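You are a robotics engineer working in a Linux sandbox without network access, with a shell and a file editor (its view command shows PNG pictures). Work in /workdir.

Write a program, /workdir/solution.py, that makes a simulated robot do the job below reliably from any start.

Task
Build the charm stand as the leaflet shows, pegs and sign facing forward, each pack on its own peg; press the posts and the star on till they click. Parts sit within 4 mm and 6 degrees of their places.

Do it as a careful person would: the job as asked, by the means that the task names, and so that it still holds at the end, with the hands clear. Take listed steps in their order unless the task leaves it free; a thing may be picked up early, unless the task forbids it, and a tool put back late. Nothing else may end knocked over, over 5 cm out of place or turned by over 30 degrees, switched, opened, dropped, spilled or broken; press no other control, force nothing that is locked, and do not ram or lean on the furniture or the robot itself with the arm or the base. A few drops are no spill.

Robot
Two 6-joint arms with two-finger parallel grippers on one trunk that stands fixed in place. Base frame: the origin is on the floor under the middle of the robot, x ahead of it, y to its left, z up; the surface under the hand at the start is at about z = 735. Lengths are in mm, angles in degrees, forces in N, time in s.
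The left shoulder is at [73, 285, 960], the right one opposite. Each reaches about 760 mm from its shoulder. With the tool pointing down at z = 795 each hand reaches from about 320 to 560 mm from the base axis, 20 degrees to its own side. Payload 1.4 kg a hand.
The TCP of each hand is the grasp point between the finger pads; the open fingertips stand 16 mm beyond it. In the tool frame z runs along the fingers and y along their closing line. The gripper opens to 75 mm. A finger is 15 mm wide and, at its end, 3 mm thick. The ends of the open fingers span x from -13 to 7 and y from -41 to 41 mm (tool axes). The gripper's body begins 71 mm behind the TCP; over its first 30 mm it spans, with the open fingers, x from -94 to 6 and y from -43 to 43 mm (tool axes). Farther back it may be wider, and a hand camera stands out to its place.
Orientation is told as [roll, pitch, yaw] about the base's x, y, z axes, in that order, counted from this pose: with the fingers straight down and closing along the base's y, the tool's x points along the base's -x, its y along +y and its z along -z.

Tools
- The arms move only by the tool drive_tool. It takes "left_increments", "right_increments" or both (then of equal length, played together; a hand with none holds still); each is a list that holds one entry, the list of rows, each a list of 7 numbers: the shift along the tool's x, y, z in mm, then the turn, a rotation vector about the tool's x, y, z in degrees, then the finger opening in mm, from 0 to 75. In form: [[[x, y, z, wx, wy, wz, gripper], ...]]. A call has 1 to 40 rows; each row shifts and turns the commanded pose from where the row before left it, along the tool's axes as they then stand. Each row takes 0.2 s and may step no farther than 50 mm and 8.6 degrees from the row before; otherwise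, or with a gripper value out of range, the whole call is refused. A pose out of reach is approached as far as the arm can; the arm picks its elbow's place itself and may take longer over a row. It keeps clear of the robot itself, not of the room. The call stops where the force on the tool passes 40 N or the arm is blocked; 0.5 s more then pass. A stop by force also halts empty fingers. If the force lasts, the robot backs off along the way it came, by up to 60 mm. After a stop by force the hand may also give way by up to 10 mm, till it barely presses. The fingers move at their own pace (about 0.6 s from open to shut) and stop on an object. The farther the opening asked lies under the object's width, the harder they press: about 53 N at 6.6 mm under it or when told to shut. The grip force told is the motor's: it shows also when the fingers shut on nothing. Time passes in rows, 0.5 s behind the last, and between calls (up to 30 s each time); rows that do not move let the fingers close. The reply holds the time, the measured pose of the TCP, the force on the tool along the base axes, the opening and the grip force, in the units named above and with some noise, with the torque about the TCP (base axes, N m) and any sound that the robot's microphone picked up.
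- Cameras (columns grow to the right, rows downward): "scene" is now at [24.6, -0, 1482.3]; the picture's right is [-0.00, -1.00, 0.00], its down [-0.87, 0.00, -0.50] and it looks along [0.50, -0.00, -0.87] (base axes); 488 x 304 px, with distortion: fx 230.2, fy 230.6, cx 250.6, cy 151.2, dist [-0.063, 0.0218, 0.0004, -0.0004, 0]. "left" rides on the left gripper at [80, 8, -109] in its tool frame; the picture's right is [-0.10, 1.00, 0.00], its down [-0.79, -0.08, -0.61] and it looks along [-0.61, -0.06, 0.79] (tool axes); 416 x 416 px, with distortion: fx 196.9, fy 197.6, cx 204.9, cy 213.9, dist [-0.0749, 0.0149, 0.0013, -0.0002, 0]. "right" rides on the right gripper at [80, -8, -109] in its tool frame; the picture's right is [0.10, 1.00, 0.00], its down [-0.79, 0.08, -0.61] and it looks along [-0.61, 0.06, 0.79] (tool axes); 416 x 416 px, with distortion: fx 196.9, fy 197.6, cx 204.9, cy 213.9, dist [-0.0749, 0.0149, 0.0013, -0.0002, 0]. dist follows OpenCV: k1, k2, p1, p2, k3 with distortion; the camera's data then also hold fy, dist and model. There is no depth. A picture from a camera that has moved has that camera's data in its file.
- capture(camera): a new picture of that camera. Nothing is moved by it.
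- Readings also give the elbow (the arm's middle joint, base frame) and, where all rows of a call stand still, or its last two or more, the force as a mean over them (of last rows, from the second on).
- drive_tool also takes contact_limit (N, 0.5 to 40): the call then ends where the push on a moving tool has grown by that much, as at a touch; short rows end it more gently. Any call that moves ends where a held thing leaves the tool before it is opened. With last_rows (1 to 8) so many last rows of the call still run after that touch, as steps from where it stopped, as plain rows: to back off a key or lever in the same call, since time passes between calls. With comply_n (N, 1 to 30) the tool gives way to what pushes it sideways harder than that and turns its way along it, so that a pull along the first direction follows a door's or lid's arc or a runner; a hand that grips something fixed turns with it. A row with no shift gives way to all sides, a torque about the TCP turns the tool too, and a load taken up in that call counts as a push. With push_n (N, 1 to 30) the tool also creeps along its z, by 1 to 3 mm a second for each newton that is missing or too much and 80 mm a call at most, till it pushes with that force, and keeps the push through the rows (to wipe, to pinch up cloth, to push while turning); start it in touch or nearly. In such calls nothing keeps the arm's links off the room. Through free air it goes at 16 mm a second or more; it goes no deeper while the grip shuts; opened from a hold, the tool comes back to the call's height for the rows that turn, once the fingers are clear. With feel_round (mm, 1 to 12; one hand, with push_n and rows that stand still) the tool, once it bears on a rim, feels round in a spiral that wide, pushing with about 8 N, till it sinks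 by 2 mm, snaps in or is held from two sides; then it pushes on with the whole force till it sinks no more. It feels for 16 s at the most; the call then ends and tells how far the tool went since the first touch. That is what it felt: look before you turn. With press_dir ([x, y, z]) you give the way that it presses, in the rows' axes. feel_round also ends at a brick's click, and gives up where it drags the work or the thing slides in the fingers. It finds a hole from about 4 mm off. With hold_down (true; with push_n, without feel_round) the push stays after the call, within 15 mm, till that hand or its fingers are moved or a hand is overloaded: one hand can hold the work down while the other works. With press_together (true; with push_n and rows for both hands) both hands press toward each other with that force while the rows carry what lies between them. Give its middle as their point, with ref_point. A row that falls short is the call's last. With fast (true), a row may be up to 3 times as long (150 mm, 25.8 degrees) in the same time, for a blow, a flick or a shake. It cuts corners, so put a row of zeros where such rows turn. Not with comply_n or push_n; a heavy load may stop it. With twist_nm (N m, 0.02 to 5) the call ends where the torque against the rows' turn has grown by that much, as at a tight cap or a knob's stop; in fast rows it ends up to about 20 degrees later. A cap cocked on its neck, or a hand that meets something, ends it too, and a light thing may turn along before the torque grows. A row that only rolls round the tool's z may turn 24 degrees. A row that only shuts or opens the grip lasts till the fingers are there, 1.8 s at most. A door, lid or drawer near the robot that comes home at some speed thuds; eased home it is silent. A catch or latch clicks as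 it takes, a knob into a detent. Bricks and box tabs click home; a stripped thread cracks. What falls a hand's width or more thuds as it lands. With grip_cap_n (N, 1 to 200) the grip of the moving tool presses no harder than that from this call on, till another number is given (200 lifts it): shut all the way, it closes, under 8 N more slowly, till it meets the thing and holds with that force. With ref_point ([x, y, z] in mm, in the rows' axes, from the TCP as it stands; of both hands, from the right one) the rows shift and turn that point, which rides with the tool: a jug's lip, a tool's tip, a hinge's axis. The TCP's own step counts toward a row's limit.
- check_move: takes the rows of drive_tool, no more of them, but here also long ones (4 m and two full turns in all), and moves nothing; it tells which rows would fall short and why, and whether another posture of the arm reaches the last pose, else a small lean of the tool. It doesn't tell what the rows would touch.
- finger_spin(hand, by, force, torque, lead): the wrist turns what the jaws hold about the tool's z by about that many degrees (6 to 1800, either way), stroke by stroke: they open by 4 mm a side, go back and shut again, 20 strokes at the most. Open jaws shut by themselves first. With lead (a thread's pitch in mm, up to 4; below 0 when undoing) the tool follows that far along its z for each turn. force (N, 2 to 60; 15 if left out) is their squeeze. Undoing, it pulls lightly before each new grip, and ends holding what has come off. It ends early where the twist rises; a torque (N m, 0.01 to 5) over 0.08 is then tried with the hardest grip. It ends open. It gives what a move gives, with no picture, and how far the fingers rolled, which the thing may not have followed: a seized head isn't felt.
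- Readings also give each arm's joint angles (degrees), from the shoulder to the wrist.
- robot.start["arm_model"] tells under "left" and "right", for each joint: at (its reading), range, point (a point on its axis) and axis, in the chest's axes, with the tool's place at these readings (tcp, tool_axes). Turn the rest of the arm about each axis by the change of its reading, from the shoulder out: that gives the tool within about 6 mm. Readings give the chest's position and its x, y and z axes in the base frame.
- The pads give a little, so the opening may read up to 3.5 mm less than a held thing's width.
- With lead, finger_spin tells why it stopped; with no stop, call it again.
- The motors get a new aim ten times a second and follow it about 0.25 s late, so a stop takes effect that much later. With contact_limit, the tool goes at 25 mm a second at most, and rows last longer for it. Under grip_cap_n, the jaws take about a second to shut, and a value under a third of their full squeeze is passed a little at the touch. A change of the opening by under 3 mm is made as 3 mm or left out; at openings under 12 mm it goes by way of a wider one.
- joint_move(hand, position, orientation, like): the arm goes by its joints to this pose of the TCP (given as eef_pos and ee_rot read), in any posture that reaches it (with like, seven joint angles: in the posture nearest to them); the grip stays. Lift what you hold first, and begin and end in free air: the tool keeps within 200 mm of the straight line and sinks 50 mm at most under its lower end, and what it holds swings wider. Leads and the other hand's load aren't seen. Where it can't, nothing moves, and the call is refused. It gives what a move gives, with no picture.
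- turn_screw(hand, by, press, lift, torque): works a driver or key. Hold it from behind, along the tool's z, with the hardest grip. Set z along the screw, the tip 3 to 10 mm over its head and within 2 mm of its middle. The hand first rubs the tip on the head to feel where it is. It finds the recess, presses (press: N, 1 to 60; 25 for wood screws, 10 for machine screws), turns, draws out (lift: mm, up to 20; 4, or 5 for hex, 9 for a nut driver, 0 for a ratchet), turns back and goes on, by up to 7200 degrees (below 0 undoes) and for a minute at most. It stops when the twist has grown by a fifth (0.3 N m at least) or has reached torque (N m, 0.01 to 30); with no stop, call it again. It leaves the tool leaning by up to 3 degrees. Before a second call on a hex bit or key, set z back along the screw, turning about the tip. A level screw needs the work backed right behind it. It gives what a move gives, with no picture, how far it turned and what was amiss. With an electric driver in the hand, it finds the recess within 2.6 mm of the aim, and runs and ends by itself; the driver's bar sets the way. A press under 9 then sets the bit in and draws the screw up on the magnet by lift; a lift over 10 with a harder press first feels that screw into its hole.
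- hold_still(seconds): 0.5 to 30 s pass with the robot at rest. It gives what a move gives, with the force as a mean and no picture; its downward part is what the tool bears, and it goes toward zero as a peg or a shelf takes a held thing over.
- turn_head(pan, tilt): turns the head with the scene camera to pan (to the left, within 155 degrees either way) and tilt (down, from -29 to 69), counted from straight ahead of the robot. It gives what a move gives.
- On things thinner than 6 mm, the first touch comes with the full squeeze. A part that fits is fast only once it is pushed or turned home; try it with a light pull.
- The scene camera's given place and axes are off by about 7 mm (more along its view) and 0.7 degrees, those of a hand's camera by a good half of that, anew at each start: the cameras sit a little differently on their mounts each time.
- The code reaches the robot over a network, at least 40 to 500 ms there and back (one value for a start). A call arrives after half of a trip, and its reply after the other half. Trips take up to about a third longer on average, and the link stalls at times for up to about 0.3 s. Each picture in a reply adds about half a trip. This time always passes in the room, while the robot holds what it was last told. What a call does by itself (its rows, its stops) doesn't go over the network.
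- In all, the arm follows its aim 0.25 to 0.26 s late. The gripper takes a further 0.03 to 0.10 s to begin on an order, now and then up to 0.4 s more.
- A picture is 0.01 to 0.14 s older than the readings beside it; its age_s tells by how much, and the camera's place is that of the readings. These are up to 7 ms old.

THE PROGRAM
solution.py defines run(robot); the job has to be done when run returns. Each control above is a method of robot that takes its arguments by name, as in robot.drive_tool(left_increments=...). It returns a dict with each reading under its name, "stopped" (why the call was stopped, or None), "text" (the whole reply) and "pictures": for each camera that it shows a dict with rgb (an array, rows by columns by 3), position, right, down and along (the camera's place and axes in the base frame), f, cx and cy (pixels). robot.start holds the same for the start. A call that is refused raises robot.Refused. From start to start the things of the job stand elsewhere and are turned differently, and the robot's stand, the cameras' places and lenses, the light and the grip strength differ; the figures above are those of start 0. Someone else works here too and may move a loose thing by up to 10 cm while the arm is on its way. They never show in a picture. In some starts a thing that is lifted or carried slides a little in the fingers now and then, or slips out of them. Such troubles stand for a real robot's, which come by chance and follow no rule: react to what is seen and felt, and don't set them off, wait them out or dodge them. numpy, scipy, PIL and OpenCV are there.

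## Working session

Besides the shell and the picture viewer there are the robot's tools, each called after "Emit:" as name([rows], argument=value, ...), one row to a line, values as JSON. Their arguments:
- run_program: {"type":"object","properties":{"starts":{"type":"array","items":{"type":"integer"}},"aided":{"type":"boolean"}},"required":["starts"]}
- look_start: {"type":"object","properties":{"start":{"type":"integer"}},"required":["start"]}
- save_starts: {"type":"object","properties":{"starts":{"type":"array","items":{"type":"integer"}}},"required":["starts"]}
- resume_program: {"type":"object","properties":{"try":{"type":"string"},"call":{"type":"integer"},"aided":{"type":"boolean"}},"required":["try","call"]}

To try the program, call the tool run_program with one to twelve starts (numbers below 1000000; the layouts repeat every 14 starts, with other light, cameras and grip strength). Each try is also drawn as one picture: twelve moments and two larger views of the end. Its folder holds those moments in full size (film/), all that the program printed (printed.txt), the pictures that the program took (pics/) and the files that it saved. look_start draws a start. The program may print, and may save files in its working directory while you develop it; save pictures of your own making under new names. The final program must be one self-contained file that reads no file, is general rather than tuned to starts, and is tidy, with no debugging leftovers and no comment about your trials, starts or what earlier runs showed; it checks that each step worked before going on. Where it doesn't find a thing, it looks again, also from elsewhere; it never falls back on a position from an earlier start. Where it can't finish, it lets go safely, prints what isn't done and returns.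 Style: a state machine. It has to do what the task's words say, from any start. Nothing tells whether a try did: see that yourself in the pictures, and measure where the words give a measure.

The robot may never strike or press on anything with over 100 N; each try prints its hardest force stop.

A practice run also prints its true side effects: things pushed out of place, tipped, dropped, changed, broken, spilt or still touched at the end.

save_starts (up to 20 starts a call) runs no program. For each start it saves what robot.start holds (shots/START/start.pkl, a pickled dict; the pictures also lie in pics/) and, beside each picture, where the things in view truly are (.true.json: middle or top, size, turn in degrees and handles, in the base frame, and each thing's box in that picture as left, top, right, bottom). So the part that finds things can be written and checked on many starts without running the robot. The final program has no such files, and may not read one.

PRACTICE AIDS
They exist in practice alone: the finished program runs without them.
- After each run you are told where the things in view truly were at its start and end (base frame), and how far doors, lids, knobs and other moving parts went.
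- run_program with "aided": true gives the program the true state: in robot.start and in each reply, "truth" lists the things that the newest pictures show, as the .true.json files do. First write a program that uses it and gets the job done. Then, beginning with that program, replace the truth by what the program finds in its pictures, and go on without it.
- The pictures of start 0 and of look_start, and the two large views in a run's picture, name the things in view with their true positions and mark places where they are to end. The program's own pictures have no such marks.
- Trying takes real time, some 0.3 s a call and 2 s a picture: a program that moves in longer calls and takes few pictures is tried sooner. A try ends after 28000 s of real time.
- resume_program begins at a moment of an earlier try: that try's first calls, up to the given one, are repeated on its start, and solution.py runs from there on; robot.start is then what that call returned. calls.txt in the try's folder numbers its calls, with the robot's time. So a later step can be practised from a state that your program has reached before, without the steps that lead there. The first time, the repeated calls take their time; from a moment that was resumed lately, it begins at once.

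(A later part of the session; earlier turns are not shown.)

```bash
cd /workdir && sed -n 1,470p src/f_job.py
```

```text
from e_plan import *  # dev


# ---------------------------------------------------------------- the stand

Seat = namedtuple('Seat', 'kind colour tier y')
PACK_ROWS = ('red', 'yellow', 'blue'), ('pink', 'purple', 'green')
STEPS = [step for tier, row in enumerate(PACK_ROWS) for step in (
    [Seat('post', 'wood', tier, y) for y in (STUD_APART, -STUD_APART)],
    [Seat('rail', 'white', tier, 0)],
    [Seat('pack', colour, tier, y) for colour, y in zip(row, (PEG_APART, 0, -PEG_APART))])]
STEPS += [[Seat('sign', 'teal', 1, 0)], [Seat('star', 'gold', 1, 0)]]
SEATS = [seat for step in STEPS for seat in step]

PACK_FORWARD, PACK_DROP = 30.5, HOLE_TOP - PEG_RADIUS * 2 ** 0.5 - PEG_HEIGHT
PACK_SQUEEZE = 20  # N; the full grip would crush a pack
PACK_LIFT = 3.8  # this high over its hanging place, a pack has the peg in the middle of its hole

# How a part goes on: how far it slides, the points that have to meet and how closely,
# how well it then sits, and how far off it may stay if it doesn't go home.
Joint = namedtuple('Joint', 'depth points within play slack')
HOLES = np.array([(0, STUD_APART, 0), (0, -STUD_APART, 0)])
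BASE, EYE = np.zeros((1, 3)), np.array([(PACK_DROP + PEG_HEIGHT - PACK_LIFT) * Z])
JOINTS = {'post': Joint(14, BASE, 0.8, spread(0.15, 0.1), spread((0.4, 0.4, 3), (2, 2, 0.5))),
          'rail': Joint(28, HOLES, 0.8, spread(0.4, (0.1, 2, 0.15)), spread((0.3, 0.3, 6), (3, 3, 0.1))),
          'pack': Joint(-PEG_TIP - PACK_FORWARD, EYE, 1.5, spread(1.5, 1.5), spread((5, 1, 1), (3, 3, 5))),
          'sign': Joint(14, HOLES, 0.8, spread(0.4, (0.1, 1, 0.15)), spread((0.3, 0.3, 6), (3, 3, 0.1))),
          'star': Joint(8, BASE, 0.5, spread(0.3, (0.3, 0.3, 2)), spread((0.3, 0.3, 3), (3, 3, 6)))}
SNAPPED = {'post': (0.15, 0.1), 'star': (0.8, 2)}  # how closely the parts that click then sit
TOPS = {'post': POST_TOP, 'sign': SIGN_TOP, 'star': 38.5}

FACING_YAWS = {'foot': range(-40, 41, 8), 'leaflet': range(-30, 31, 6), 'sign': range(-88, 89, 8),
               'rail': range(-88, 89, 8), 'pack': range(-90, 90, 15), 'post': range(-45, 45, 15),
               'star': range(-30, 31, 30)}
# Views of a place: whether by the nearer hand, and that hand's pitch and yaw.
VIEWS = [(True, 20, -20), (True, 30, -85), (False, 30, -50), (True, 55, 0), (True, 5, 40), (False, 45, 0)]
SWEEP = [np.array((x, y, TABLE)) for x in (380, 580) for y in (0, -200, 200, -420, 420)]


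def seat_on_foot(seat):
    """A part's place on the finished stand, in the foot's frame."""
    rail = FOOT_TOP + seat.tier * (POST_SHOULDER + RAIL_TOP) + POST_SHOULDER
    z = {'post': rail - POST_SHOULDER, 'rail': rail, 'pack': rail - PACK_DROP, 'sign': rail + RAIL_TOP,
         'star': rail + RAIL_TOP + SIGN_TOP}[seat.kind]
    return pose((STUD_BACK - PACK_FORWARD * (seat.kind == 'pack'), seat.y, z))


def on_table(points):
    return (points[:, 0] > 150) & (points[:, 0] < 900) & (abs(points[:, 1]) < 660)


def around(middle):
    return lambda points: on_table(points) & (np.linalg.norm((points - middle)[:, :2], axis=1) < 170)


def takes(seat, part):
    return (seat.kind, seat.colour) == (part.kind, part.colour)


def last_step(part):
    return max(index for index, step in enumerate(STEPS) if any(takes(seat, part) for seat in step))


def describe(seat):
    side = {1: 'left ', 0: '', -1: 'right '}[int(np.sign(seat.y))]
    name = {'pack': f'{seat.colour} pack', 'sign': 'sign', 'star': 'star'}
    return name.get(seat.kind, f'{("lower", "upper")[seat.tier]} {side}{seat.kind}')


# ---------------------------------------------------------------- the job

Move = namedtuple('Move', 'part seat take leave')
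MOST_SETBACKS, MOST_MOVES, MOST_PECKS = 30, 80, 14
KEEP_OUT = 130  # other parts this near may hinder a hand


class Job:
    """The state machine: each state is a method that returns the next one."""

    def __init__(self, robot):
        self.robot = robot
        self.foot = Part('foot', 'wood or white')  # glare may bleach it
        order = ['sign', 'rail', 'pack', 'post', 'star']
        self.parts = [self.foot, Part('leaflet', 'white')] + sorted(
            (Part(seat.kind, seat.colour) for seat in SEATS), key=lambda part: order.index(part.kind))
        self.belief = Belief(self.parts)
        self.planner = Planner(self.belief)
        self.sounds = Sounds()
        self.arms = {}
        for hand in SIDES:
            self.arms[hand] = Arm(robot, self.belief, hand, self.sounds, self.arms)
        self.move = self.escape = self.helper = None
        self.within_reach = set()
        self.setbacks = self.moves = self.tries = 0
        self.clicks_before = 0  # how many parts had clicked when the held one was taken
        self.mends = Counter()
        self.free = 0.0  # what the working arm seems to bear when it touches nothing

    @property
    def built(self):
        return {part.seat: part for part in self.parts if part.seat}

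    @property
    def arm(self):
        return self.arms[self.move.take.hand]

    def step(self):
        """The number of the first step that isn't done."""
        return next((index for index, step in enumerate(STEPS) if not set(step) <= set(self.built)), len(STEPS))

    def missing(self):
        return [part for part in self.parts if part.local is None and part.kind != 'leaflet']

    def unclicked(self):
        """Whether a post or the star on the stand has not clicked, or has popped out since."""
        return self.sounds.clicks < sum(seat.kind in SNAPPED for seat in self.built)

    def clicked(self):
        """Whether the part of this move has clicked home; it must not be pulled at then."""
        part, seat, _, _ = self.move
        return (seat and part.kind in SNAPPED and self.sounds.clicks > self.clicks_before
                and apart(self.belief.where(part), self.goal(seat))[0] < 12)

    def undermined(self):
        """Whether something that was built has popped out or gone since the held part was taken."""
        return self.sounds.clicks < self.clicks_before or self.move.seat not in STEPS[self.step()]

    # -- looking

    def slid(self, part, shift, turn):
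        """Says for `look` that a part may have slid and turned on the table by that much."""
        return {part: level_doubt(part, self.belief.where(part), shift, turn)} if part.local is not None else {}

    def pushed(self):
        """By how much the loose stand may have been pushed since it was last seen."""
        return self.slid(self.foot, 10, 4)

    def look(self, camera, jumps=None, fingers=False):
        """Takes a picture and follows the parts in it; one that has left its place is sought near by, or lost."""
        belief, jumps = self.belief, jumps or {}
        reply = self.robot.capture(camera=camera)
        self.sounds.hear(reply)
        picture = belief.prepare(reply['pictures'][camera], camera)
        note_before(self, picture, jumps)  # dev
        if fingers:
            belief.fit_fingers(picture)
        belief.track_all(picture, jumps)
        note_picture(self, picture)  # dev
        for part in belief.known():
            if self.gone(part, picture, part in jumps) or belief.doubled(part):
                if part is self.foot:
                    self.seek(picture, part, around(belief.middle(part)))
                elif part.fallen or not self.seek(picture, part, around(belief.middle(part)), 0.75):
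                    self.lose(part)
        return picture

    def gone(self, part, picture, watched):
        """Whether a part that can fall or be moved fails to show where it should."""
        sight = (self.belief.middle(part) - picture.pose[:3, 3]) @ self.belief.where(part)[:3, :3]
        fit, far = part.fit, np.linalg.norm(sight) > 450
        if fit is None or fit.share < (0.3 if part is self.foot else 0.6) or far and picture.camera != 'scene':
            return False
        if part.seat and abs(unit(sight)[0]) < 0.3:  # from the side, what is on the stand lies all in one line
            return False
        outlined = far and part.seat and fit.edges > 0.55  # from afar, the wood behind it spoils a part's colour
        shows = part.plain(fit) or outlined or convincing(fit) and (far or part.carrier is not None)
        part.misses = 0 if shows else part.misses + 1
        shaken = self.sounds.pops and self.unclicked()
        movable = part.carrier is None or part.seat and (part.kind in ('pack', 'star') or shaken)
        return movable and not shows and (watched or fit.colour < 0.12 or part.misses > 2)

    def lose(self, part):
        note('LOST', part)  # dev
        self.belief.forget(part)

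    def seek(self, picture, part, inside=on_table, least=0.55):
        """Seeks a part that stands upright on the table, and takes it into the belief if it shows that well."""
        fit, at = self.belief.find(picture, part, FACING_YAWS[part.kind], inside)
        note('seek', part, fit and (fit.edges, fit.colour, fit.share), at)  # dev
        if not convincing(fit) or fit.edges < least + 0.15 * (part is self.foot):
            return False
        self.belief.put(part, None, at, level_doubt(part, at, 30, 5))
        if part.kind != 'leaflet':
            self.belief.absorb_found(picture, part, fit)
        part.seat, part.fit = None, fit
        self.within_reach = set() if part is self.foot else self.within_reach - {part}
        return True

    def inspect(self, part, target, patience):
        """Looks for a part round a point from one side after another, till the pictures agree on how it lies."""
        belief, pictures, leads, evidence = self.belief, [], [], 0
        for near, pitch, yaw in VIEWS:
            hand = 'left' if (target[1] > 0) == near else 'right'
            if not self.view(hand, target, pitch, yaw * SIDES[hand], 250):
                continue
            pictures.append(self.look(hand))
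            if part is self.foot:
                return self.seek(pictures[0], part)
            for leaning in (False, True):
                leads += belief.leads(pictures[-1], part, around(target), leaning)
            at, fits = belief.locate(part, pictures, leads, [self.goal(seat) for seat in self.open_seats(part)])
            good = [fit for fit in fits if convincing(fit) and part.plain(fit)]
            evidence = sum(fit.share * min(fit.edges / 0.8, 1) ** 3 for fit in good)
            evidence = evidence if any(map(part.certain, fits)) else min(evidence, 0.5)
            note('inspect', part, at is not None and (place(at, part.body.centre), at[2, :3]), evidence, *[fit[2:] for fit in fits])  # dev
            if evidence > 1.4 or evidence < 0.15 and len(pictures) >= patience:
                break
            if evidence > 0.15:
                target = place(at, part.body.centre)
        if evidence > 0.55:
            self.adopt(part, at)
        return evidence > 0.55

    def open_seats(self, part):
        """The seats that wait for such a part, in the steps that have been begun."""
        last = max([self.step()] + [index for index, step in enumerate(STEPS) if set(step) & set(self.built)])
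        steps = STEPS[:last + 1] if self.foot.local is not None else []
        return [seat for step in steps for seat in step if takes(seat, part) and seat not in self.built]

    def adopt(self, part, at):
        """Takes a part that was found anew into the belief, on its seat if it is there."""
        if part.kind == 'sign' and at[:3, 1] @ (Y if part.last is None else part.last[:3, 1]) < 0:
            at = at @ pose(turn=180 * Z)
        if at[2, 2] < 0.95:  # of the poses that look alike, take the one that is nearest to those in TOPPLES
            at = min(lookalikes(part, at), key=lambda at: at[2, :3] @ (2, -1, -4))
        self.belief.put(part, None, at, spread(1.5, 2))
        self.within_reach.discard(part)
        part.fallen = part.fallen or at[2, 2] < 0.95
        for seat, turned in itertools.product(self.open_seats(part), lookalikes(part, at)):
            distance, turn = apart(turned, self.goal(seat))
            if distance < 15 and turn < 20:
                part.local = turned
                self.belief.hand_over(part, self.foot)
                part.seat = seat if self.sits(part, seat) else None

    def slipped(self, shift, turn, aslant):
        """The covariance of a slide and turn of the held part between the pads, and of a smaller one across them."""
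        return doubt_along(inv(self.move.part.local), (shift, aslant / 2.4, shift), (aslant, turn, aslant))

    def find_in_hand(self):
        """Finds the held part in the fingers, where it may have slid, and the stand, which may have been pushed."""
        part, _, take, _ = self.move
        for slip in ((4, 6, 1.2), (12, 25, 4), (8, 12, 12)):
            self.look(take.hand, {part: self.slipped(*slip)} | self.pushed())
            if part.plain(part.fit) and part.fit.edges > 0.65:
                break
        return part.plain(part.fit)

    def look_at_work(self):
        if not self.find_in_hand():
            raise Setback(f'the {self.move.part} does not show in the hand')
        stand = self.foot.fit
        if self.move.seat and stand is not None and stand.share > 0.12 and stand.edges < 0.5:
            raise Setback('the stand is not where it was')
        if self.helper:
            self.look(self.helper, {self.move.part: self.slipped(2.5, 2, 1)})

    def call_helper(self):
        """Brings the other hand's camera to see the work from the side: one camera judges distance poorly."""
        hand = other_hand(self.move.take.hand)
        yaws = [yaw_of(self.arm.tool @ inv(FINGERS_DOWN)) + turn for turn in (-90, 90)]
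        target = place(self.target(), JOINTS[self.move.part.kind].points[-(hand == 'right')] + 10 * Z)
        if not self.helper and self.view(hand, target, 40, min(yaws, key=lambda yaw: abs(yaw + 45 * SIDES[hand])), 240):
            self.helper = hand

    # -- going places

    def go(self, hand, tool, short=0):
        """Takes a hand to a pose, or `short` of it, with the other hand out of the way; tells whether it moved."""
        arm = self.arms[hand]
        if not any(part.carrier == other_hand(hand) for part in self.parts):
            self.park(other_hand(hand))
        catches = [self.goal(seat) for part in self.parts if part.carrier == hand and part.kind in SNAPPED
                   for seat in SEATS if takes(seat, part) and seat not in self.built]
        path = self.planner.route(hand, tool, max(arm.asked, arm.opening), catches)
        if short:
            path = refined(np.vstack([arm.joints, path]))
            far = np.linalg.norm(self.belief.posture(hand, path).tool[:, :3, 3] - tool[:3, 3], axis=1) > short
            path = path[1:np.flatnonzero(np.r_[True, far])[-1]]
        if len(path):
            arm.follow(path)
        return len(path) > 0

    def park(self, hand):
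        arm, self.helper = self.arms[hand], None
        if abs(arm.joints - inverse(hand, PARKED[hand])[0]).max() > 12:
            try:
                path = self.planner.route(hand, PARKED[hand], arm.opening)
            except Setback:
                arm.shift(15 * Z - 40 * arm.tool[:3, 2])
                raise
            arm.follow(path)

    def view(self, hand, target, pitch, yaw, distance=320):
        """Takes a hand to where its camera sees a point past the fingers; tells whether there was such a place."""
        options = sorted(itertools.product((0, 12, -12, 25, 38), (0, 20, -20, 40, -40), (0, 70)),
                         key=lambda option: abs(option[0]) + abs(option[1]) / 2 + option[2] / 5)
        obstacles = self.planner.obstacles()
        if any(part.carrier == other_hand(hand) for part in self.parts):
            obstacles += self.planner.arm_obstacles(other_hand(hand))
        for more_pitch, more_yaw, farther in options:
            turn = pose(target, (yaw + more_yaw) * Z) @ pose(turn=-(pitch + more_pitch) * Y) @ FINGERS_DOWN
            tool = turn @ pose(-CAMERA_MOUNTS[hand][:3, 3] - unit(np.array([-0.3, 0, 0.95])) * (distance + farther))
            if (self.planner.room(hand, tool)[0] > 6 and self.planner.headroom(hand, tool) > OVER_ALL - 20
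                    and self.planner.clearance(hand, tool[None], 75, obstacles, 45) >= 45):
                self.arms[hand].asked = 75
                self.go(hand, tool)
                return True
        return False

    # -- places

    def goal(self, seat):
        """Where a part is to go: by the part that it hangs or sits on, or else by the foot."""
        mate = {'pack': Seat('rail', 'white', seat.tier, 0), 'star': Seat('sign', 'teal', 1, 0)}.get(seat.kind)
        if mate not in self.built:
            return self.belief.where(self.foot) @ seat_on_foot(seat)
        at = self.belief.where(self.built[mate]) @ inv(seat_on_foot(mate)) @ seat_on_foot(seat)
        if seat.kind == 'pack':
            peg = (PACK_DROP + PEG_HEIGHT) * Z
            return pose(place(at, peg) - peg, yaw_of(at) * Z)
        return at

    def way(self, kind):
        """The straight way by which a part leaves its seat."""
        if kind == 'pack':
            return PACK_LIFT * Z - (JOINTS[kind].depth + 20) * self.belief.where(self.foot)[:3, 0]
        return (JOINTS[kind].depth + 18) * Z

    def spot_of(self, part):
        """Where a part is, and the way by which it comes free: off its seat, up, or out from under something."""
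        at, obstacles = self.belief.where(part), self.planner.obstacles(part)
        if part.carrier and any(takes(seat, part) and apart(seat_on_foot(seat), part.local)[0] < 30 for seat in SEATS):
            return Spot(at, self.way(part.kind), obstacles)
        ahead = self.belief.where(self.foot)[:3, 0]
        ways = [LIFT] + [up * Z + along * ahead for up in (8, 1.5) for along in (-70, 60)]

        def room(way):
            return min(gap(part.body, line(at, pose(way) @ at, 6)[1:], body, other, 0) for body, other in obstacles)

        return Spot(at, LIFT if room(LIFT) > -2 else max(ways, key=room), obstacles)

    def hinders(self, part):
        """Whether a loose part lies on the foot, or so near that it is in the way of the building."""
        stand, at = self.belief.where(self.foot), self.belief.where(part)
        members = [(self.foot.body, np.eye(4))] + [(BODIES[seat.kind], seat_on_foot(seat)) for seat in SEATS]
        return any(gap(part.body, at, body, stand @ local, 10) < 6 for body, local in members)

    def spot_for(self, seat, part):
        return Spot(self.goal(seat), self.way(seat.kind), self.planner.obstacles(part), seat.kind != 'pack')

    def stand_at(self, index):
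        """What will be on the foot when the step of that number comes."""
        coming = [seat for step in STEPS[:index] for seat in step if seat not in self.built]
        return ([(part.body, self.belief.where(part)) for part in self.built.values()]
                + [(BODIES[seat.kind], self.belief.where(self.foot) @ seat_on_foot(seat)) for seat in coming])

    def obstacles_at(self, index, part):
        """All that will stand round a part when the step of that number comes."""
        used = [other for other in self.belief.known() if other.seat or other.loose and last_step(other) < index]
        return self.planner.obstacles(part, *used) + self.stand_at(index)

    def target(self):
        """The held part's goal as it is now believed, turned as the move has it."""
        part, seat, _, leave = self.move
        return min(alike(part, self.goal(seat)), key=lambda at: apart(at, leave.at)[1]) if seat else leave.at

    def tool_for(self, offset):
        return pose(offset) @ self.target() @ inv(self.move.part.local)

    def misfit(self):
        """From the held part's goal to the part, at each point where they have to meet."""
        part = self.move.part
        points = JOINTS[part.kind].points
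        return place(self.belief.where(part), points) - place(self.target(), points)

    # -- choosing a move

    def shut_in(self, part):
        """Whether the growing stand will keep the hands from a part, or be hindered by it."""
        def easy(take):
            tool = take.at @ take.grip.tool
            way = line(tool, pose(take.back + LIFT) @ tool)
            return take.cost < 5 and self.planner.clearance(take.hand, way, take.opening, stand) > 14

        if part not in self.within_reach:
            near = gap(part.body, self.belief.where(part), self.foot.body, self.belief.where(self.foot), 150) < 150
            spot = self.spot_of(part)._replace(obstacles=self.obstacles_at(last_step(part), part))
            stand = self.stand_at(last_step(part))
            if near and (self.hinders(part) or not any(map(easy, self.planner.accesses(part, [spot], 8)))):
                return True
            self.within_reach.add(part)
        return False

    def relay(self, part, index, held=None, avoiding=()):
        """A move that sets a part down where it can be taken on to its seat in the step of that number."""
        seat = next(seat for seat in STEPS[index] + SEATS if takes(seat, part) and seat not in self.built)
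        start, later = self.spot_of(part), self.obstacles_at(index, part)
        for goal in [self.spot_for(seat, part)._replace(obstacles=later)] + [None] * bool(held or avoiding):
            plan = self.planner.relay(part, start, goal, [*later, *avoiding], held)
            if plan:
                return Move(part, None, *plan[:2]), plan[2]
        return None

    def rescues(self, pairs, index):
        """Moves that bring out parts of later steps while the stand is still low."""
        wanted = {part for _, part in pairs}
        for part in self.belief.known():
            if part.loose and last_step(part) > index and part not in wanted and self.shut_in(part):
                pair = [(next(seat for seat in STEPS[last_step(part)] if takes(seat, part)), part)]
                helps = itertools.chain(self.clearings(pair, index), self.tugs(pair, index))
                yield self.relay(part, last_step(part)) or next(filter(None, helps), None)

    def urgent(self, part, index):
        return part.carrier or part.fallen or self.hinders(part) or last_step(part) > index and self.shut_in(part)

    def seatings(self, pairs, index):
        """Moves that take a part to its seat; if all of those are awkward, also moves that set one down first."""
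        pairs = [(seat, part) for seat, part in pairs if not self.blocked(seat, part)]
        options = []
        for seat, part in pairs:
            plan = self.planner.direct(part, self.spot_of(part), self.spot_for(seat, part))
            if plan:
                options.append((Move(part, seat, *plan), plan[0].cost + plan[1].cost))
        if min((cost for _, cost in options), default=np.inf) > MOVE_COST + 3:
            options += [self.relay(part, index) for _, part in pairs]
        return options

    def blocked(self, seat, part):
        """Whether another loose part lies where this one has to pass onto its seat."""
        way = line(self.goal(seat), pose(self.way(seat.kind)) @ self.goal(seat))
        return any(gap(part.body, way, other.body, self.belief.where(other), 5) < 1
                   for other in self.belief.known() if other.loose and other is not part)

    def clearings(self, pairs, index):
        """Moves that take away the nearest of the loose parts round a part or its seat, if those hinder it."""
        belief = self.belief
        for seat, part in pairs:
            spot = self.spot_for(seat, part)
            if not self.blocked(seat, part) and self.planner.accesses(part, [spot], 1):
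                spot = self.spot_of(part)
            middle = place(spot.at, part.body.centre)
            ranges = {other: other.body.distance(place(inv(belief.where(other)), middle))
                      for other in belief.known() if other.loose and other is not part}
            near = sorted((other for other in ranges if ranges[other] < KEEP_OUT), key=ranges.get)
            if near and self.planner.accesses(part, [spot._replace(obstacles=self.planner.obstacles(part, *near))], 1):
                zone = Body().block(circle(KEEP_OUT), -250, 100).done(), pose(middle)
                yield next(filter(None, (self.relay(other, last_step(other), avoiding=[zone]) for other in near)), None)

    def tugs(self, pairs, index):
        """Moves that draw a part that no grip suits into the open: to the front of the stand, or round to its side."""
        stand = self.belief.where(self.foot)
        for part in {part for _, part in pairs}:
            x, y, z = place(inv(stand), self.belief.middle(part))
            toward = (-130, y / 2, z) if x < 50 and abs(y) < 150 else (30, np.copysign(270, y), z)
            plan = self.planner.tug(part, place(stand, toward))
            yield plan and (Move(part, None, *plan), 0)

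    # -- states: finding things

    def begin(self):
        self.robot.turn_head(pan=0, tilt=55)
        for hand, arm in self.arms.items():
            arm.follow(inverse(hand, line(arm.told, PARKED[hand], 40)))
            arm.jump(arm.command)
        picture = self.look('scene')
        for part in sorted(self.parts, key=lambda part: part.kind != 'leaflet'):  # its drawings look like parts
            self.seek(picture, part)
        note_picture(self, picture)  # dev
        return self.calibrate
```

```bash
cd /workdir && sed -n 470,900p src/f_job.py
```

```text
        return self.calibrate

    def calibrate(self):
        """Looks at the parts with each hand from several sides, which shows how the arms and cameras truly sit."""
        foot = self.belief.where(self.foot)[:3, 3] if self.foot.local is not None else SWEEP[0]
        for hand, side in SIDES.items():
            places = [self.belief.where(part)[:3, 3] for part in self.belief.known() if part.loose]
            middle = np.mean([at for at in places if side * (at[1] - foot[1]) > 0] or [foot], 0)
            for target, pitch, yaw in ((foot + 40 * side * Y, 20, -20 * side), ((foot + middle) / 2, 35, -40 * side),
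                                       (middle, 15, -75 * side), (middle, 35, 10 * side)):
                with contextlib.suppress(Setback):  # the other views will do
                    if self.view(hand, target, pitch, yaw):
                        picture = self.look(hand, fingers=True)
                        for part in self.missing():
                            self.seek(picture, part)
        return self.choose

    def search(self):
        """Looks for each missing part where the head seems to see it, where it was last, and all over the table."""
        belief, sought = self.belief, set()
        for hand in SIDES:
            self.park(hand)
        picture = self.look('scene', self.pushed())
        while part := next((part for part in self.missing() if part not in sought), None):
            sought.add(part)
            glimpse = belief.locate(part, [picture], belief.leads(picture, part, on_table, False))[0]
            likely = [np.minimum(place(at, part.body.centre), (np.inf, np.inf, TABLE + 60))
                      for at in (glimpse, part.last) if at is not None]
            places = [(target, 4) for target in likely] + [(target, 1) for target in SWEEP]
            if not any(self.inspect(part, target, patience) for target, patience in places):
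                print(f'The {part} is not to be seen.')
                part.doubts += 1
                self.setbacks += 4
        return self.plan

    def choose(self):
        """Makes sure of what is built and of where the other parts are."""
        self.move, self.escape, self.tries = None, None, 0
        if self.setbacks >= MOST_SETBACKS:
            return self.finish
        self.look('scene', self.pushed())
        if self.missing():
            return self.search
        return self.mend if self.unclicked() and self.mends[self.sounds.pops, len(self.built)] < 2 else self.plan

    def plan(self):
        """Picks the next move: a part to its seat if that can be done, else one that makes it possible."""
        index = self.step()
        self.moves += 1
        if self.foot.local is None or self.moves > MOST_MOVES:
            return self.finish
        if index == len(STEPS):
            return self.review
        for part in self.belief.known():
            if part.kind in ('pack', 'star') and part.loose and not part.fallen and self.belief.where(part)[0, 0] < 0:
                self.belief.turn_round(part)
        seats = [seat for seat in STEPS[index] if seat not in self.built]
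        pairs = [(seat, part) for seat in (seats[:1] if seats[0].kind == 'post' else seats)
                 for part in self.belief.known() if part.loose and takes(seat, part)]
        urgent = [pair for pair in pairs if self.urgent(pair[1], index)]
        others = [pair for pair in pairs if pair not in urgent]
        ways = itertools.product((urgent, others), (self.seatings, self.clearings, self.tugs))
        for some, moves in [(pairs, self.rescues), *ways]:
            options = list(filter(None, moves(some, index)))
            if options:
                self.move = min(options, key=lambda option: option[1])[0]
                note('move', self.move.part, self.move.seat, self.move.take, self.move.leave)  # dev
                return self.reach
        print(f'There seems to be no way to go on with the {describe(seats[0])}; looking again.')
        self.setbacks += 4
        for part in {part for _, part in pairs}:
            self.lose(part)
        return self.choose

    # -- states: one move

    def reach(self):
        """Brings the hand before the part, and looks twice on the way whether it still stands as planned."""
        part, _, take, _ = self.move
        if take.opening < self.arm.opening - 3:
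            self.arm.set_fingers(take.opening)
        self.arm.asked, known = take.opening, len(self.belief.known())
        for short in (90, 0):
            self.go(take.hand, pose(take.back) @ self.belief.where(part) @ take.grip.tool, short)
            self.look(take.hand, self.slid(part, 4, 8) | self.pushed())
            if len(self.belief.known()) < known:
                return self.choose
            distance, angle = apart(self.belief.where(part), take.at)
            if distance > 5 or angle > 6:
                return self.choose
        if not part.certain(part.fit):
            part.doubts += 1
            self.lose(part)
            raise Setback(f'the {part} does not lie as it seemed')
        return self.grasp if any(take.grip is grip for grip in GRIPS[part.kind]) else self.tug

    def tug(self):
        """Pinches a part as it lies, draws it out and puts it down again; it is then looked for anew."""
        part, _, take, leave = self.move
        self.shut_fingers()
        self.planner.failures.append((take.hand, self.arm.tool))
        self.belief.hand_over(part, take.hand)
        self.arm.shift(3 * Z)
        self.arm.shift((leave.at - take.at)[:3, 3] - 3 * Z)
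        self.escape = pose(leave.back) @ self.arm.tool
        return self.abandon

    def shut_fingers(self):
        part, _, take, _ = self.move
        self.escape, tool = self.arm.tool, self.belief.where(part) @ take.grip.tool
        self.arm.approach(tool, np.zeros(3), -unit(take.back), 1.2, 1.5, low=self.planner.headroom(take.hand, tool) < 6)
        self.arm.set_fingers(0, PACK_SQUEEZE if part.kind == 'pack' else 200)
        note('closed', self.arm.opening)  # dev

    def grasp(self):
        part, _, take, _ = self.move
        belief, arm = self.belief, self.arm
        way = self.spot_of(part).way
        self.shut_fingers()
        if not take.grip.width - 4 < arm.opening < take.grip.width + 3:
            self.lose(part)
            raise Setback(f'the fingers missed the {part}')
        self.clicks_before = self.sounds.clicks
        belief.hand_over(part, take.hand)
        belief.loosen(part, doubt_along(take.grip.tool, (0.7, 2, 0.7), (2, 1, 2)))
        belief.tie(part, take.hand, inv(take.grip.tool), (50, 0.7, 50), (1.5, 50, 1.5), take.grip.tool)
        self.escape = pose(way) @ arm.tool
        arm.shift(way[2] * Z)
        if way[:2].any():
            arm.slide(self.escape)
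        return self.carry

    def carry(self):
        """Takes the part to where its last straight way begins, and checks that the grip still suits the goal."""
        part, seat, take, leave = self.move
        for short in (100, 0):
            self.escape = None
            if not self.go(take.hand, self.tool_for(self.way(part.kind) if seat else LIFT), short) and short:
                continue
            self.escape = self.arm.tool
            self.belief.loosen(part, self.slipped(0.4, 0.6, 0.4))
            self.look_at_work()
            for planned, true in ((leave.grip.tool, inv(part.local)), (leave.at, self.target())):
                distance, angle = apart(planned, true)
                if distance > 6 or angle > 4:
                    return self.rethink
        return self.set_down if seat is None else self.hang if part.kind == 'pack' else self.fit_on

    def rethink(self):
        """Plans anew for the held part, with the grip as it truly is."""
        part, seat, take, _ = self.move
        take = take._replace(grip=take.grip._replace(tool=inv(part.local)))
        self.moves += 1
        leave = None
        if seat and self.moves < MOST_MOVES:
            spot = self.spot_for(seat, part)
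            options = (self.planner.access(take.hand, part, take.grip, spot._replace(at=at))
                       for at in alike(part, spot.at))
            leave = min(filter(None, options), key=lambda access: access.cost, default=None)
        if leave is None:
            option = self.moves < MOST_MOVES + 3 and self.relay(part, last_step(part), take)
            if not option:
                return self.abandon
            seat, leave = None, option[0].leave
        self.move = Move(part, seat, take, leave)
        note('rethink', part, seat, leave)  # dev
        return self.carry

    def line_up(self, offset, way):
        """Brings the held part along `way` to its goal, shifted by `offset`, till a picture agrees."""
        part = self.move.part
        points, within = JOINTS[part.kind].points, JOINTS[part.kind].within
        for attempt in range(5):
            self.arm.approach(self.tool_for(offset), place(part.local, points), way, 0.6 * within, 1.0 + within / 3)
            self.look_at_work()
            miss = self.misfit() - offset
            aside = np.linalg.norm(miss - np.outer(miss @ way, way), axis=1).max()
            note('line_up', miss.ravel(), twist_between(self.target(), self.belief.where(part))[3:] / DEG)  # dev
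            if aside < within * (1 + attempt / 4) and apart(self.target(), self.belief.where(part))[1] < 3:
                return
        raise Setback(f'the {part} does not line up')

    def lower(self, height, load, stride):
        """Lowers the held part till it is that high over its goal or the arm bears that load; returns its height."""
        part = self.move.part
        middle = JOINTS[part.kind].points.mean(0)
        floor = place(self.target(), middle)[2]
        return self.arm.sink(place(part.local, middle), floor + height, load, stride) - floor

    def fit_on(self):
        """Starts a post, a rail, the sign or the star on what it fits; from a rim it lifts and tries a little aside."""
        part, arm = self.move.part, self.arm
        depth = JOINTS[part.kind].depth
        for peck in range(MOST_PECKS):
            if self.undermined():
                raise Setback('something on the stand has come loose')
            if peck == (part.kind != 'star'):
                self.call_helper()
            self.line_up(turns_about(Z, [137.5 * peck])[0] @ X * 0.45 * max(peck - 1, 0) ** 0.5 + (depth + 3) * Z, -Z)
            self.free = arm.bearing
            over = self.lower(depth - 4, self.free + 3 + peck / 5, 5)
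            self.belief.loosen(self.foot, self.slid(self.foot, 0.7, 0.2)[self.foot])
            self.belief.loosen(part, self.slipped(0.3, 0.6, 0.2))
            note('peck', peck, over - depth, arm.bearing - self.free, self.misfit().ravel())  # dev
            if over + GIVE * max(arm.bearing - self.free, 0) < depth - 3:
                return self.press_on if part.kind in SNAPPED else self.slide_on
            arm.step((depth + 8 - over) * Z)
        raise Setback(f'the {part} does not go on')

    def slide_on(self):
        """Lowers a rail or the sign along the tenons, once a picture shows that both its ends are on them."""
        part = self.move.part
        depth = JOINTS[part.kind].depth
        self.look_at_work()
        if self.misfit()[:, 2].max() > depth - 2:
            self.lower(depth - 7, self.free + 3, 3)
            self.look_at_work()
        note('started', self.misfit().ravel())  # dev
        if self.misfit()[:, 2].max() > depth - 2:
            raise Setback(f'one end of the {part} does not go on')
        self.lower(1, self.free + 4.5, 5)
        note('slid', self.misfit().ravel(), self.arm.bearing - self.free)  # dev
        return self.let_go

    def press_on(self):
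        """Lowers a post or the star onto its catch and presses till it clicks, unless the grip is too flat."""
        part, snaps = self.move.part, self.sounds.snaps
        self.lower(2, self.free + 5, 4)
        self.lower(-3, self.free + 4, 1.5)
        if self.sounds.snaps == snaps and self.arm.tool[2, 2] < -0.55:
            self.arm.press(part.local[:3, 3], self.free)
        return self.let_go

    def hang(self):
        """Threads a pack onto its peg and lowers it."""
        part, seat, _, _ = self.move
        arm, depth = self.arm, JOINTS['pack'].depth
        peg = self.belief.where(self.built[Seat('rail', 'white', seat.tier, 0)])[:3, 0]
        self.line_up(PACK_LIFT * Z - (depth + 5) * peg, peg)
        arm.shift((depth - 7) * peg, 2)
        self.belief.loosen(self.foot, self.slid(self.foot, 1.5, 0.5)[self.foot])
        self.look_at_work()
        note('threaded', self.misfit().ravel())  # dev
        if self.misfit()[0] @ peg < -depth + 5:
            raise Setback(f'the {part} is not on its peg')
        arm.approach(self.tool_for(2 * Z), place(part.local, JOINTS['pack'].points), peg, 1.3, 2.5, 1.0, 6)
        note('hung', self.misfit().ravel())  # dev
        return self.let_go

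    def set_down(self):
        part, arm = self.move.part, self.arm
        arm.approach(self.tool_for(4 * Z), place(part.local, JOINTS[part.kind].points), -Z, 2.0, 1.2)
        self.lower(-0.5, arm.bearing + 4, 2)
        return self.let_go

    def let_go(self):
        part, seat, take, leave = self.move
        belief, arm = self.belief, self.arm
        at, goal = belief.where(part), seat and self.goal(seat)
        arm.set_fingers(leave.opening)
        belief.let_wander(take.hand, 0.7)
        if seat:
            belief.put(part, self.foot, inv(belief.where(self.foot)) @ goal, JOINTS[part.kind].play + spread(0.5, 0.3))
            belief.loosen(self.foot, self.slid(self.foot, 2, 0.7)[self.foot])
            for other in self.built.values():
                if other.kind in ('rail', 'pack') and other.seat.tier == seat.tier - (part.kind == 'post'):
                    belief.loosen(other, JOINTS[other.kind].play / 2)
        else:
            at = level(part.body, at, leave.at)
            belief.put(part, None, at, level_doubt(part, at, 2, 3))
            self.within_reach.add(part)
        self.escape = pose(leave.back) @ arm.tool
        arm.slide(self.escape, 2)
        return self.check

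    def check(self):
        """Looks whether the part sits where it was let go, and again from elsewhere if it doesn't seem to."""
        part, seat, take, _ = self.move
        self.escape = None
        if seat is None:
            self.look(take.hand, self.slid(part, 5, 8))
            return self.choose
        if self.clicked():
            self.belief.tie(part, self.foot, seat_on_foot(seat), *SNAPPED[part.kind])
            part.seat = seat
            self.look(take.hand, self.pushed())
            return self.choose
        self.look(take.hand, {part: JOINTS[part.kind].slack} | self.pushed())
        if not (part.plain(part.fit) and self.sits(part, seat, 2.8)):
            doubt = JOINTS[part.kind].slack if part.plain(part.fit) else spread(4, 5)
            for hand in (other_hand(take.hand), take.hand):
                if self.view(hand, self.belief.middle(part), 35, -45 * SIDES[hand], 240):
                    self.look(hand, {part: doubt} | self.pushed())
                    break
        if not part.plain(part.fit):
            self.lose(part)
        elif self.sits(part, seat):
            part.seat = seat
        self.setbacks += not part.seat
        return self.choose

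    def sits(self, part, seat, within=3.7):
        points = np.r_[JOINTS[part.kind].points, [part.body.centre]]
        miss = np.linalg.norm(place(part.local, points) - place(seat_on_foot(seat), points), axis=1).max()
        note('sits', part, miss, part.local[:3, 3] - seat_on_foot(seat)[:3, 3], twist_between(seat_on_foot(seat), part.local)[3:] / DEG)  # dev
        return miss < within and apart(part.local, seat_on_foot(seat))[1] < 5.5

    # -- states: troubles and the end

    def recover(self):
        """Backs out after a setback, and goes on with what is in the hand or looks over the table."""
        self.setbacks += 1
        if self.move is None:
            return self.choose
        (part, _, take, leave), arm = self.move, self.arm
        escape, self.escape = self.escape, None
        self.tries += 1
        if part.carrier == take.hand and self.clicked():
            return self.let_go
        if part.carrier == take.hand and arm.opening < max(take.grip.width - 4.5, 1):
            part.fallen = True
            self.lose(part)
        holding = part.carrier == take.hand
        self.planner.failures.append((take.hand, (leave if holding else take).at @ take.grip.tool))
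        if not holding and arm.asked < take.grip.width:
            arm.set_fingers(take.opening)
        if escape is not None:
            arm.slide(escape)
        if not holding:
            return self.check if part.carrier is self.foot and not part.seat else self.choose
        if self.tries > 4 or self.setbacks > MOST_SETBACKS + 4:
            return self.abandon
        if self.tries > 2 or self.setbacks >= MOST_SETBACKS or self.undermined():
            self.move = Move(part, None, take, leave)
        self.look('scene', self.pushed())
        self.find_in_hand()
        return self.rethink

    def mend(self):
        """Presses with the shut fingers on the star and on top of each column of posts, till all have clicked."""
        self.mends[self.sounds.pops, len(self.built)] += 1
        tops = {}
        for seat in sorted(self.built, key=SEATS.index):
            for y in {'post': [seat.y], 'sign': [STUD_APART, -STUD_APART], 'star': [0]}.get(seat.kind, []):
                tops.pop(y, None)  # the column that was built on last comes first
                tops[y] = place(seat_on_foot(seat), (0, y - seat.y, TOPS[seat.kind]))
        for top in reversed(tops.values()):
            if self.unclicked():
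                self.press_at(top)
        return self.choose

    def press_at(self, top):
        found = self.planner.poke(place(self.belief.where(self.foot), top))
        if found is None:
            return
        hand, turn = found
        arm, tips = self.arms[hand], FINGERTIPS

        def tool(over):
            return pose(place(self.belief.where(self.foot), top) + over * Z) @ turn @ pose(-tips)

        self.go(hand, tool(30))
        arm.set_fingers(0)
        self.look(hand, self.pushed())
        arm.approach(tool(7), tips, -Z, 1.0, 2.0)
        free = arm.bearing
        if arm.sink(tips, place(tool(-4), tips)[2], free + 4, 1.5) > place(tool(-3), tips)[2]:
            arm.press(tips, free)
        arm.shift(30 * Z)
        for part in self.built.values():
            self.belief.loosen(part, JOINTS[part.kind].play + spread((0.3, 0.3, 1.5), 0.4))
        self.look(hand, self.pushed())

    def abandon(self):
        """Lowers what the hand holds, where it is, till it touches, and lets go."""
        part, arm = self.move.part, self.arm
        start, free = arm.tool, arm.bearing
        with contextlib.suppress(Setback):  # a stop means that it goes no lower
            for _ in range(50):
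                lowest = place(self.belief.where(part), part.body.rims)[:, 2].min() - TABLE
                if arm.bearing > free + 7 or min(lowest, self.planner.headroom(arm.hand, arm.tool) - 3) < 1:
                    break
                arm.shift(-np.clip(lowest / 3, 2, 6) * Z)
        self.lose(part)
        arm.set_fingers(max(arm.opening + 12, self.move.leave.opening))
        arm.slide(start)
        if self.escape is not None:
            arm.slide(self.escape)
        return self.choose

    def review(self):
        """Looks at the finished stand from the front; a part that is off its seat is put on again."""
        middle = place(self.belief.where(self.foot), (0, 0, 110))
        for hand, side in SIDES.items():
            if self.view(hand, middle, 35, -25 * side, 300):
                slack = {part: JOINTS[part.kind].slack for part in self.built.values() if part.kind != 'post'}
                self.look(hand, slack | self.pushed())
                break
        for seat, part in self.built.items():
            if not self.sits(part, seat) and part.kind == 'pack':
                part.seat = None
        return self.finish if len(self.built) == len(SEATS) else self.choose

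    def finish(self):
        self.move = None
        for hand in SIDES:
            self.park(hand)

    def undone(self):
        seats = [seat for seat in SEATS if seat not in self.built or not self.sits(self.built[seat], seat)]
        return [describe(seat) for seat in seats] + ['the click of a post or the star'] * self.unclicked()

    def run(self):
        state = self.begin
        while state and self.setbacks < MOST_SETBACKS + 12:
            try:
                note('STATE', state.__name__)  # dev
                state = state()
            except Exception as trouble:  # whatever went wrong, the hand has to back out and end empty
                print(f'Setback in {state.__name__}: {trouble}.')
                note('SETBACK', trouble if isinstance(trouble, Setback) else 'BUG ' + _tb.format_exc())  # dev
                state = self.recover
        print(f'Not done: {", ".join(self.undone())}.' if self.undone() else 'The stand is built.')


def run(robot):
    robot = start_notes(robot)  # dev
    try:  # dev
        Job(robot).run()
    finally:  # dev
        end_notes()  # dev
```

```bash
cd /workdir && cat src/d_motion.py; grep -n "def joint_room" -A14 src/a_base.py
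```

```text
from c_belief import *  # dev


# ---------------------------------------------------------------- moving an arm

JOINT_STIFFNESS = np.array([6, 6, 6, 0.21, 0.21, 0.21])  # N m per degree that a joint is short of its command
GIVE = 1 / 6  # mm per N by which the tool of a loaded arm lies higher than the readings tell


class Setback(Exception):
    """Something did not go as planned; the state machine looks again and tries anew."""


def tool_axes(angles):
    """The tool's axes from its roll, pitch and yaw."""
    return Rotation.from_euler('xyz', angles, degrees=True).as_matrix() @ FINGERS_DOWN[:3, :3]


class Arm:
    """Drives one arm, keeps count of its commanded pose, and reports its readings to the belief."""

    def __init__(self, robot, belief, hand, sounds, arms):
        self.robot, self.belief, self.hand, self.sounds, self.arms = robot, belief, hand, sounds, arms
        self.locate(robot.start)
        self.force, self.bearing, self.asked = np.zeros(3), 0.0, self.opening
        self.command, self.astray = self.told, False

    def locate(self, reply):
        """Joins the joints' and the tool's readings into one set of joint angles."""
        hand = self.hand
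        joints = np.array(reply[f'{hand}_joint angles'], float)[[0, 1, 3, 4, 5, 6]]
        tool, points, axes, _ = (value[0] for value in forward(hand, joints))
        turn = Rotation.from_matrix(tool_axes(reply[f'{hand}_ee_rot']) @ tool[:3, :3].T).as_rotvec()
        misfit = np.r_[reply[f'{hand}_eef_pos'] - tool[:3, 3], turn]
        slope = np.c_[np.cross(axes, tool[:3, 3] - points), axes].T * DEG
        self.joints = joints + slope.T @ np.linalg.solve(slope @ slope.T + spread(0.15, 0.06) / 0.035 ** 2, misfit)
        self.opening = float(np.clip(reply[f'{hand}_gripper_width'], 0, 75))
        self.belief.read(hand, self.joints, self.opening)

    def read(self, reply):
        """Takes in the reply to a move of this arm; the other arm may have crept meanwhile."""
        for arm in self.arms.values():
            arm.locate(reply)
        self.force = np.array(reply[f'{self.hand}_wrist_force'], float)
        self.bearing = self.force[2]
        self.sounds.hear(reply)
        note_drive(self, reply)  # dev
        if reply.get('stopped') or f'{self.hand} hand out of reach' in reply['text']:
            self.command, self.astray = self.told, not reply.get('stopped')
            raise Setback(f'the {self.hand} arm was stopped: {reply.get("stopped") or "a pose was out of its reach"}')

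    @property
    def tool(self):
        """Where the tool truly is."""
        return self.belief.where(self.hand)

    @property
    def told(self):
        """Where the readings put the tool."""
        return forward(self.hand, self.joints).tool[0]

    def commands_for(self, tools):
        """The commands that bring the tool to these poses. They keep their lead, which makes up for the friction."""
        return forward(self.hand, self.belief.joints_for(self.hand, tools)).tool @ inv(self.told) @ self.command

    def jump(self, command):
        """Commands a pose close by outright. That repeats better than rows, and tells where the command lies."""
        position = command[:3, 3].round(1)
        angles = Rotation.from_matrix(command[:3, :3] @ FINGERS_DOWN[:3, :3].T).as_euler('xyz', degrees=True).round(1)
        try:
            reply = self.robot.joint_move(hand=self.hand, position=position.tolist(), orientation=angles.tolist(),
                                          like=np.insert(inverse(self.hand, command)[0], 2, 0).tolist())
        except self.robot.Refused:
            note('REFUSED', _sys.exc_info()[1])  # dev
            return self.drive([command], 2)
        self.command = frame(*tool_axes(angles).T, position)
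        self.read(reply)

    def drive(self, commands, still, **options):
        """Commands these poses one row after the other, and then `still` rows of rest."""
        rows, last = [], self.command
        for command in [*commands, *[None] * still]:
            twist = np.zeros(6) if command is None else twist_between(last, command)
            shift, turn = twist[:3].round(1), (twist[3:] / DEG).round(2)  # the robot takes no finer steps
            last = last @ pose(shift, turn)
            rows.append(([*shift.tolist(), *turn.tolist(), self.asked], last))
        for first in range(0, len(rows), 40):
            some, poses = zip(*rows[first:first + 40])
            reply = self.robot.drive_tool(**{f'{self.hand}_increments': [list(some)]}, **options)
            self.command = poses[-1]
            self.read(reply)

    def follow(self, waypoints, pace=36.0, still=3):
        """Moves through joint waypoints, `pace` mm a row at the most, easing in and out."""
        if self.astray:  # after a pose out of reach, the robot doesn't tell where its command lies
            self.astray = False
            self.jump(self.command)
        fine = refined(np.vstack([inverse(self.hand, self.command), *waypoints]))
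        tools = forward(self.hand, fine).tool
        shifts = np.linalg.norm(np.diff(tools[:, :3, 3], axis=0), axis=1)
        turns = Rotation.from_matrix(np.swapaxes(tools[:-1, :3, :3], 1, 2) @ tools[1:, :3, :3]).magnitude() / DEG
        way = np.r_[0, np.cumsum(np.maximum.reduce([shifts, 5 * turns, 4 * abs(np.diff(fine, axis=0)).max(1)]) + 1e-9)]
        for count in itertools.count(1):
            steps = np.minimum(np.minimum(np.arange(count) + 1, np.arange(count, 0, -1)) / 3, 1) * pace
            if steps.sum() >= way[-1]:
                break
        marks = np.cumsum(steps) / steps.sum() * way[-1]
        self.drive(forward(self.hand, np.array([np.interp(marks, way, column) for column in fine.T]).T).tool, still)

    def slide(self, tool, still=1):
        """Moves the tool straight to a pose."""
        self.follow(inverse(self.hand, self.commands_for(line(self.tool, tool)[1:])), 14.0, still)

    def shift(self, by, still=1):
        self.slide(pose(by) @ self.tool, still)

    def step(self, by):
        """Shifts the tool by a few millimetres."""
        self.jump(self.commands_for(pose(by) @ self.tool)[0])

    def approach(self, tool, points, way, within, angle, along=1.3, run=8.0, low=False):
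        """Comes to a pose along `way`, again and again, till these points of the tool end on their lines.

        Friction spoils small steps aside, but the same short run misses by much the same each time.
        At a `low` pose, a touch on the table just short of it will also do.
        """
        points, across = np.reshape(points, (-1, 3)), np.eye(3) - np.outer(way, way)
        free, misses = self.force, []
        for attempt in range(14):
            here = place(self.tool, points)
            lags = place(tool, points) - here
            if low and self.bearing > free[2] + 8 and abs(lags[:, :2]).max() < 3 and lags[:, 2].min() > -6:
                note('   table', lags.ravel(), self.bearing - free[2])  # dev
                return self.relax()
            if np.linalg.norm(self.force - free) > 17:
                raise Setback(f'the {self.hand} hand meets something')
            here, lag, ease = here.mean(0), lags.mean(0), 1 + attempt / 10
            ahead, aside = lag @ way, np.linalg.norm(lags @ across, axis=1).max()
            turn = Rotation.from_matrix(tool[:3, :3] @ self.tool[:3, :3].T).as_rotvec() / DEG
            note('   run', ahead, (lags @ across).ravel(), turn, self.bearing)  # dev
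            if abs(ahead) < along * ease and aside < within * ease and np.linalg.norm(turn) < angle * ease:
                return
            if ahead > run + 4 or aside > (10 if misses else 4):
                self.slide(pose(-run * way) @ tool)
                misses = []
                continue
            misses.append(lag @ across)
            overshot = len(misses) > 2 and misses[-1] @ misses[-2] < 0
            swing = np.linalg.norm((lags[0] - lag) @ across)
            askew = np.linalg.norm(turn) > angle * ease or swing > 0.6 * within * ease
            gain = 1 if (askew or ahead > run / 2 or aside > 1.5) and not overshot else 0.6
            aim = pose(here + gain * lag, turn * askew) @ pose(-here) @ self.tool
            start, end = self.commands_for(np.array([pose(-run * way) @ aim, aim]))
            if ahead < run / 2 or aside > 1.5 or askew:
                self.drive([start], 1)
            self.jump(end)
        if np.linalg.norm(place(tool, points) - place(self.tool, points), axis=1).max() > 4:
            raise Setback(f'the {self.hand} arm does not get to its place')

    def sink(self, point, height, load, stride):
        """Steps down till a point of the tool is at that height, or the arm bears that load; returns its height."""
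        for _ in range(25):
            over = place(self.tool, point)[2] - height
            note('   sink', over, place(self.tool, point)[:2], self.bearing - load)  # dev
            if over < 0.5 or self.bearing > load:
                break
            self.step(-np.clip(over - 1.5, 1.5, stride) * Z)
        return place(self.tool, point)[2]

    def press(self, point, free):
        """Presses down at a point of the tool, harder and harder, till it hears a snap.

        Each joint is sent as far past its place as a plumb force needs: a plain step down would push aside.
        """
        snaps = self.sounds.snaps
        for force in range(8, 37, 4):
            tool, points, axes, _ = (value[0] for value in self.belief.posture(self.hand, self.joints))
            torques = np.cross(axes, place(tool, point) - points) @ -Z * force / 1000
            self.follow([np.clip(self.joints + torques / JOINT_STIFFNESS, JOINT_LOW + 1, JOINT_HIGH - 1)], still=2)
            note('   press', force, place(self.tool, point), self.bearing - free)  # dev
            if self.sounds.snaps > snaps or self.bearing > free + 26:
                break
        self.relax()

    def relax(self):
        """Takes the command back to where the arm is, so that it bears on nothing."""
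        for _ in range(2):
            self.follow([self.joints], still=2)
            note('   relax', self.tool[:3, 3], self.bearing)  # dev

    def set_fingers(self, opening, squeeze=200):
        self.asked = float(np.clip(opening, 0, 75))
        self.drive([], 2, grip_cap_n=squeeze)


class Sounds:
    """Counts the clicks of the snap fits: a snap as one goes home, a pop as one is torn out."""

    def __init__(self):
        self.snaps = self.pops = 0

    @property
    def clicks(self):
        return self.snaps - self.pops

    def hear(self, reply):
        heard = str(reply.get('heard') or '')
        self.snaps += heard.count('snap')
        self.pops += heard.count('pop')
167:def joint_room(joints):
168-    """Degrees left to the nearest joint limit; a nearly straight elbow counts as one."""
169-    room = np.minimum(joints - JOINT_LOW, JOINT_HIGH - joints)
170-    room[..., 2] = np.minimum(room[..., 2], (joints[..., 2] - JOINT_LOW[2] - 8) / 2)
171-    return room.min(-1)
172-
173-
174-# ---------------------------------------------------------------- bodies
175-
176-FRONT = frame(-Y, Z, -X)
177-MOST_PLANES = 14
178-
179-
180-def rectangle(a, b, x=0.0, y=0.0):
181-    return np.array([(-a, -b), (a, -b), (a, b), (-a, b)]) / 2 + (x, y)
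```

```bash
cd /workdir && ls runs/038_start158 | head; cat runs/038_start158/printed.txt | cut -c1-200 | head -30; cat dev/show.sh; W=170 dev/show.sh 38 158 600 1300 "move|SETB|LOST|inspect|rethink|closed" | tail -50
```

```text
calls.txt
film
film.png
log.pkl
out.txt
pics
printed.txt
solution.py
Setback in carry: the left arm was stopped: stopped in row 6 (left hand): the held thing left the tool; the commanded pose is now the measured one.
Setback in grasp: the fingers missed the sign.
There seems to be no way to go on with the sign; looking again.
Setback in grasp: the fingers missed the sign.
There seems to be no way to go on with the sign; looking again.
There seems to be no way to go on with the sign; looking again.
There seems to be no way to go on with the sign; looking again.
There seems to be no way to go on with the sign; looking again.
There seems to be no way to go on with the sign; looking again.
too long
#!/bin/bash
# dev/show.sh RUN START from to [pattern]
awk -v a=${3:-0} -v b=${4:-99999} '$1>=a && $1<=b' runs/$(printf %03d $1)_start$2/out.txt | grep -E "${5:-move|SETBACK|LOST|rethink|reply|REFUSED|FORCED|seek|peck|real|Error}" | grep -v -E "'snap'}|reply ..stops so|STATE rethink" | sed -E 's/ open[0-9]* back\[[^]]*\]//g; s/\[ +/[/g; s/  +/ /g; s/\. / /g; s/\.\]/]/g; s/^([0-9]+) [0-9]+ /\1 /; s/the commanded pose is now the measured one//; s/pitch/p/g; s/yaw/y/g; s/right/R/g; s/left/L/g' | cut -c1-${W:-150}
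601 inspect sign ([600.5 235.6 744.8] [-1 0 0]) 2.00 (0.98 1.00 1.00) (0.96 1.00 1.00)
601 move sign None <L w5.4 at[570 241 755] p52 y-9 c5.0> <L w5.4 at[568 295 788] p-37 y100 c5.0>
608 closed 0.00
608 LOST sign
608 SETBACK the fingers missed the sign
615 inspect sign ([644.9 230.1 744.9] [-1 -0 0]) 1.00 (0.99 1.00 1.00)
617 inspect sign ([645.4 231.4 743.9] [1 0 -0]) 2.00 (0.99 1.00 1.00) (0.98 1.00 1.00)
617 LOST sign
622 inspect sign ([645.3 230.1 745 ] [1 -0 0]) 1.00 (0.99 1.00 1.00)
624 inspect sign ([644.9 231.1 744.3] [1 0 -0]) 2.00 (0.99 1.00 1.00) (0.98 1.00 1.00)
624 LOST sign
629 inspect sign ([644.5 230.8 745.1] [-1 0 -0]) 1.00 (0.99 1.00 1.00)
631 inspect sign ([644.4 231.3 744.7] [-1 -0 -0]) 2.00 (0.99 1.00 1.00) (0.98 1.00 1.00)
631 LOST sign
636 inspect sign ([644.7 230.5 745.1] [-1 0 -0]) 1.00 (0.99 1.00 1.00)
638 inspect sign ([644.8 231.3 744.4] [1 0 -0]) 2.00 (0.99 1.00 1.00) (0.98 1.00 1.00)
638 LOST sign
643 inspect sign ([645.2 230.9 744.6] [1 0 0]) 1.00 (0.99 1.00 1.00)
645 inspect sign ([645 231.5 744.2] [1 0 -0]) 2.00 (0.99 1.00 1.00) (0.98 1.00 1.00)
645 LOST sign
```

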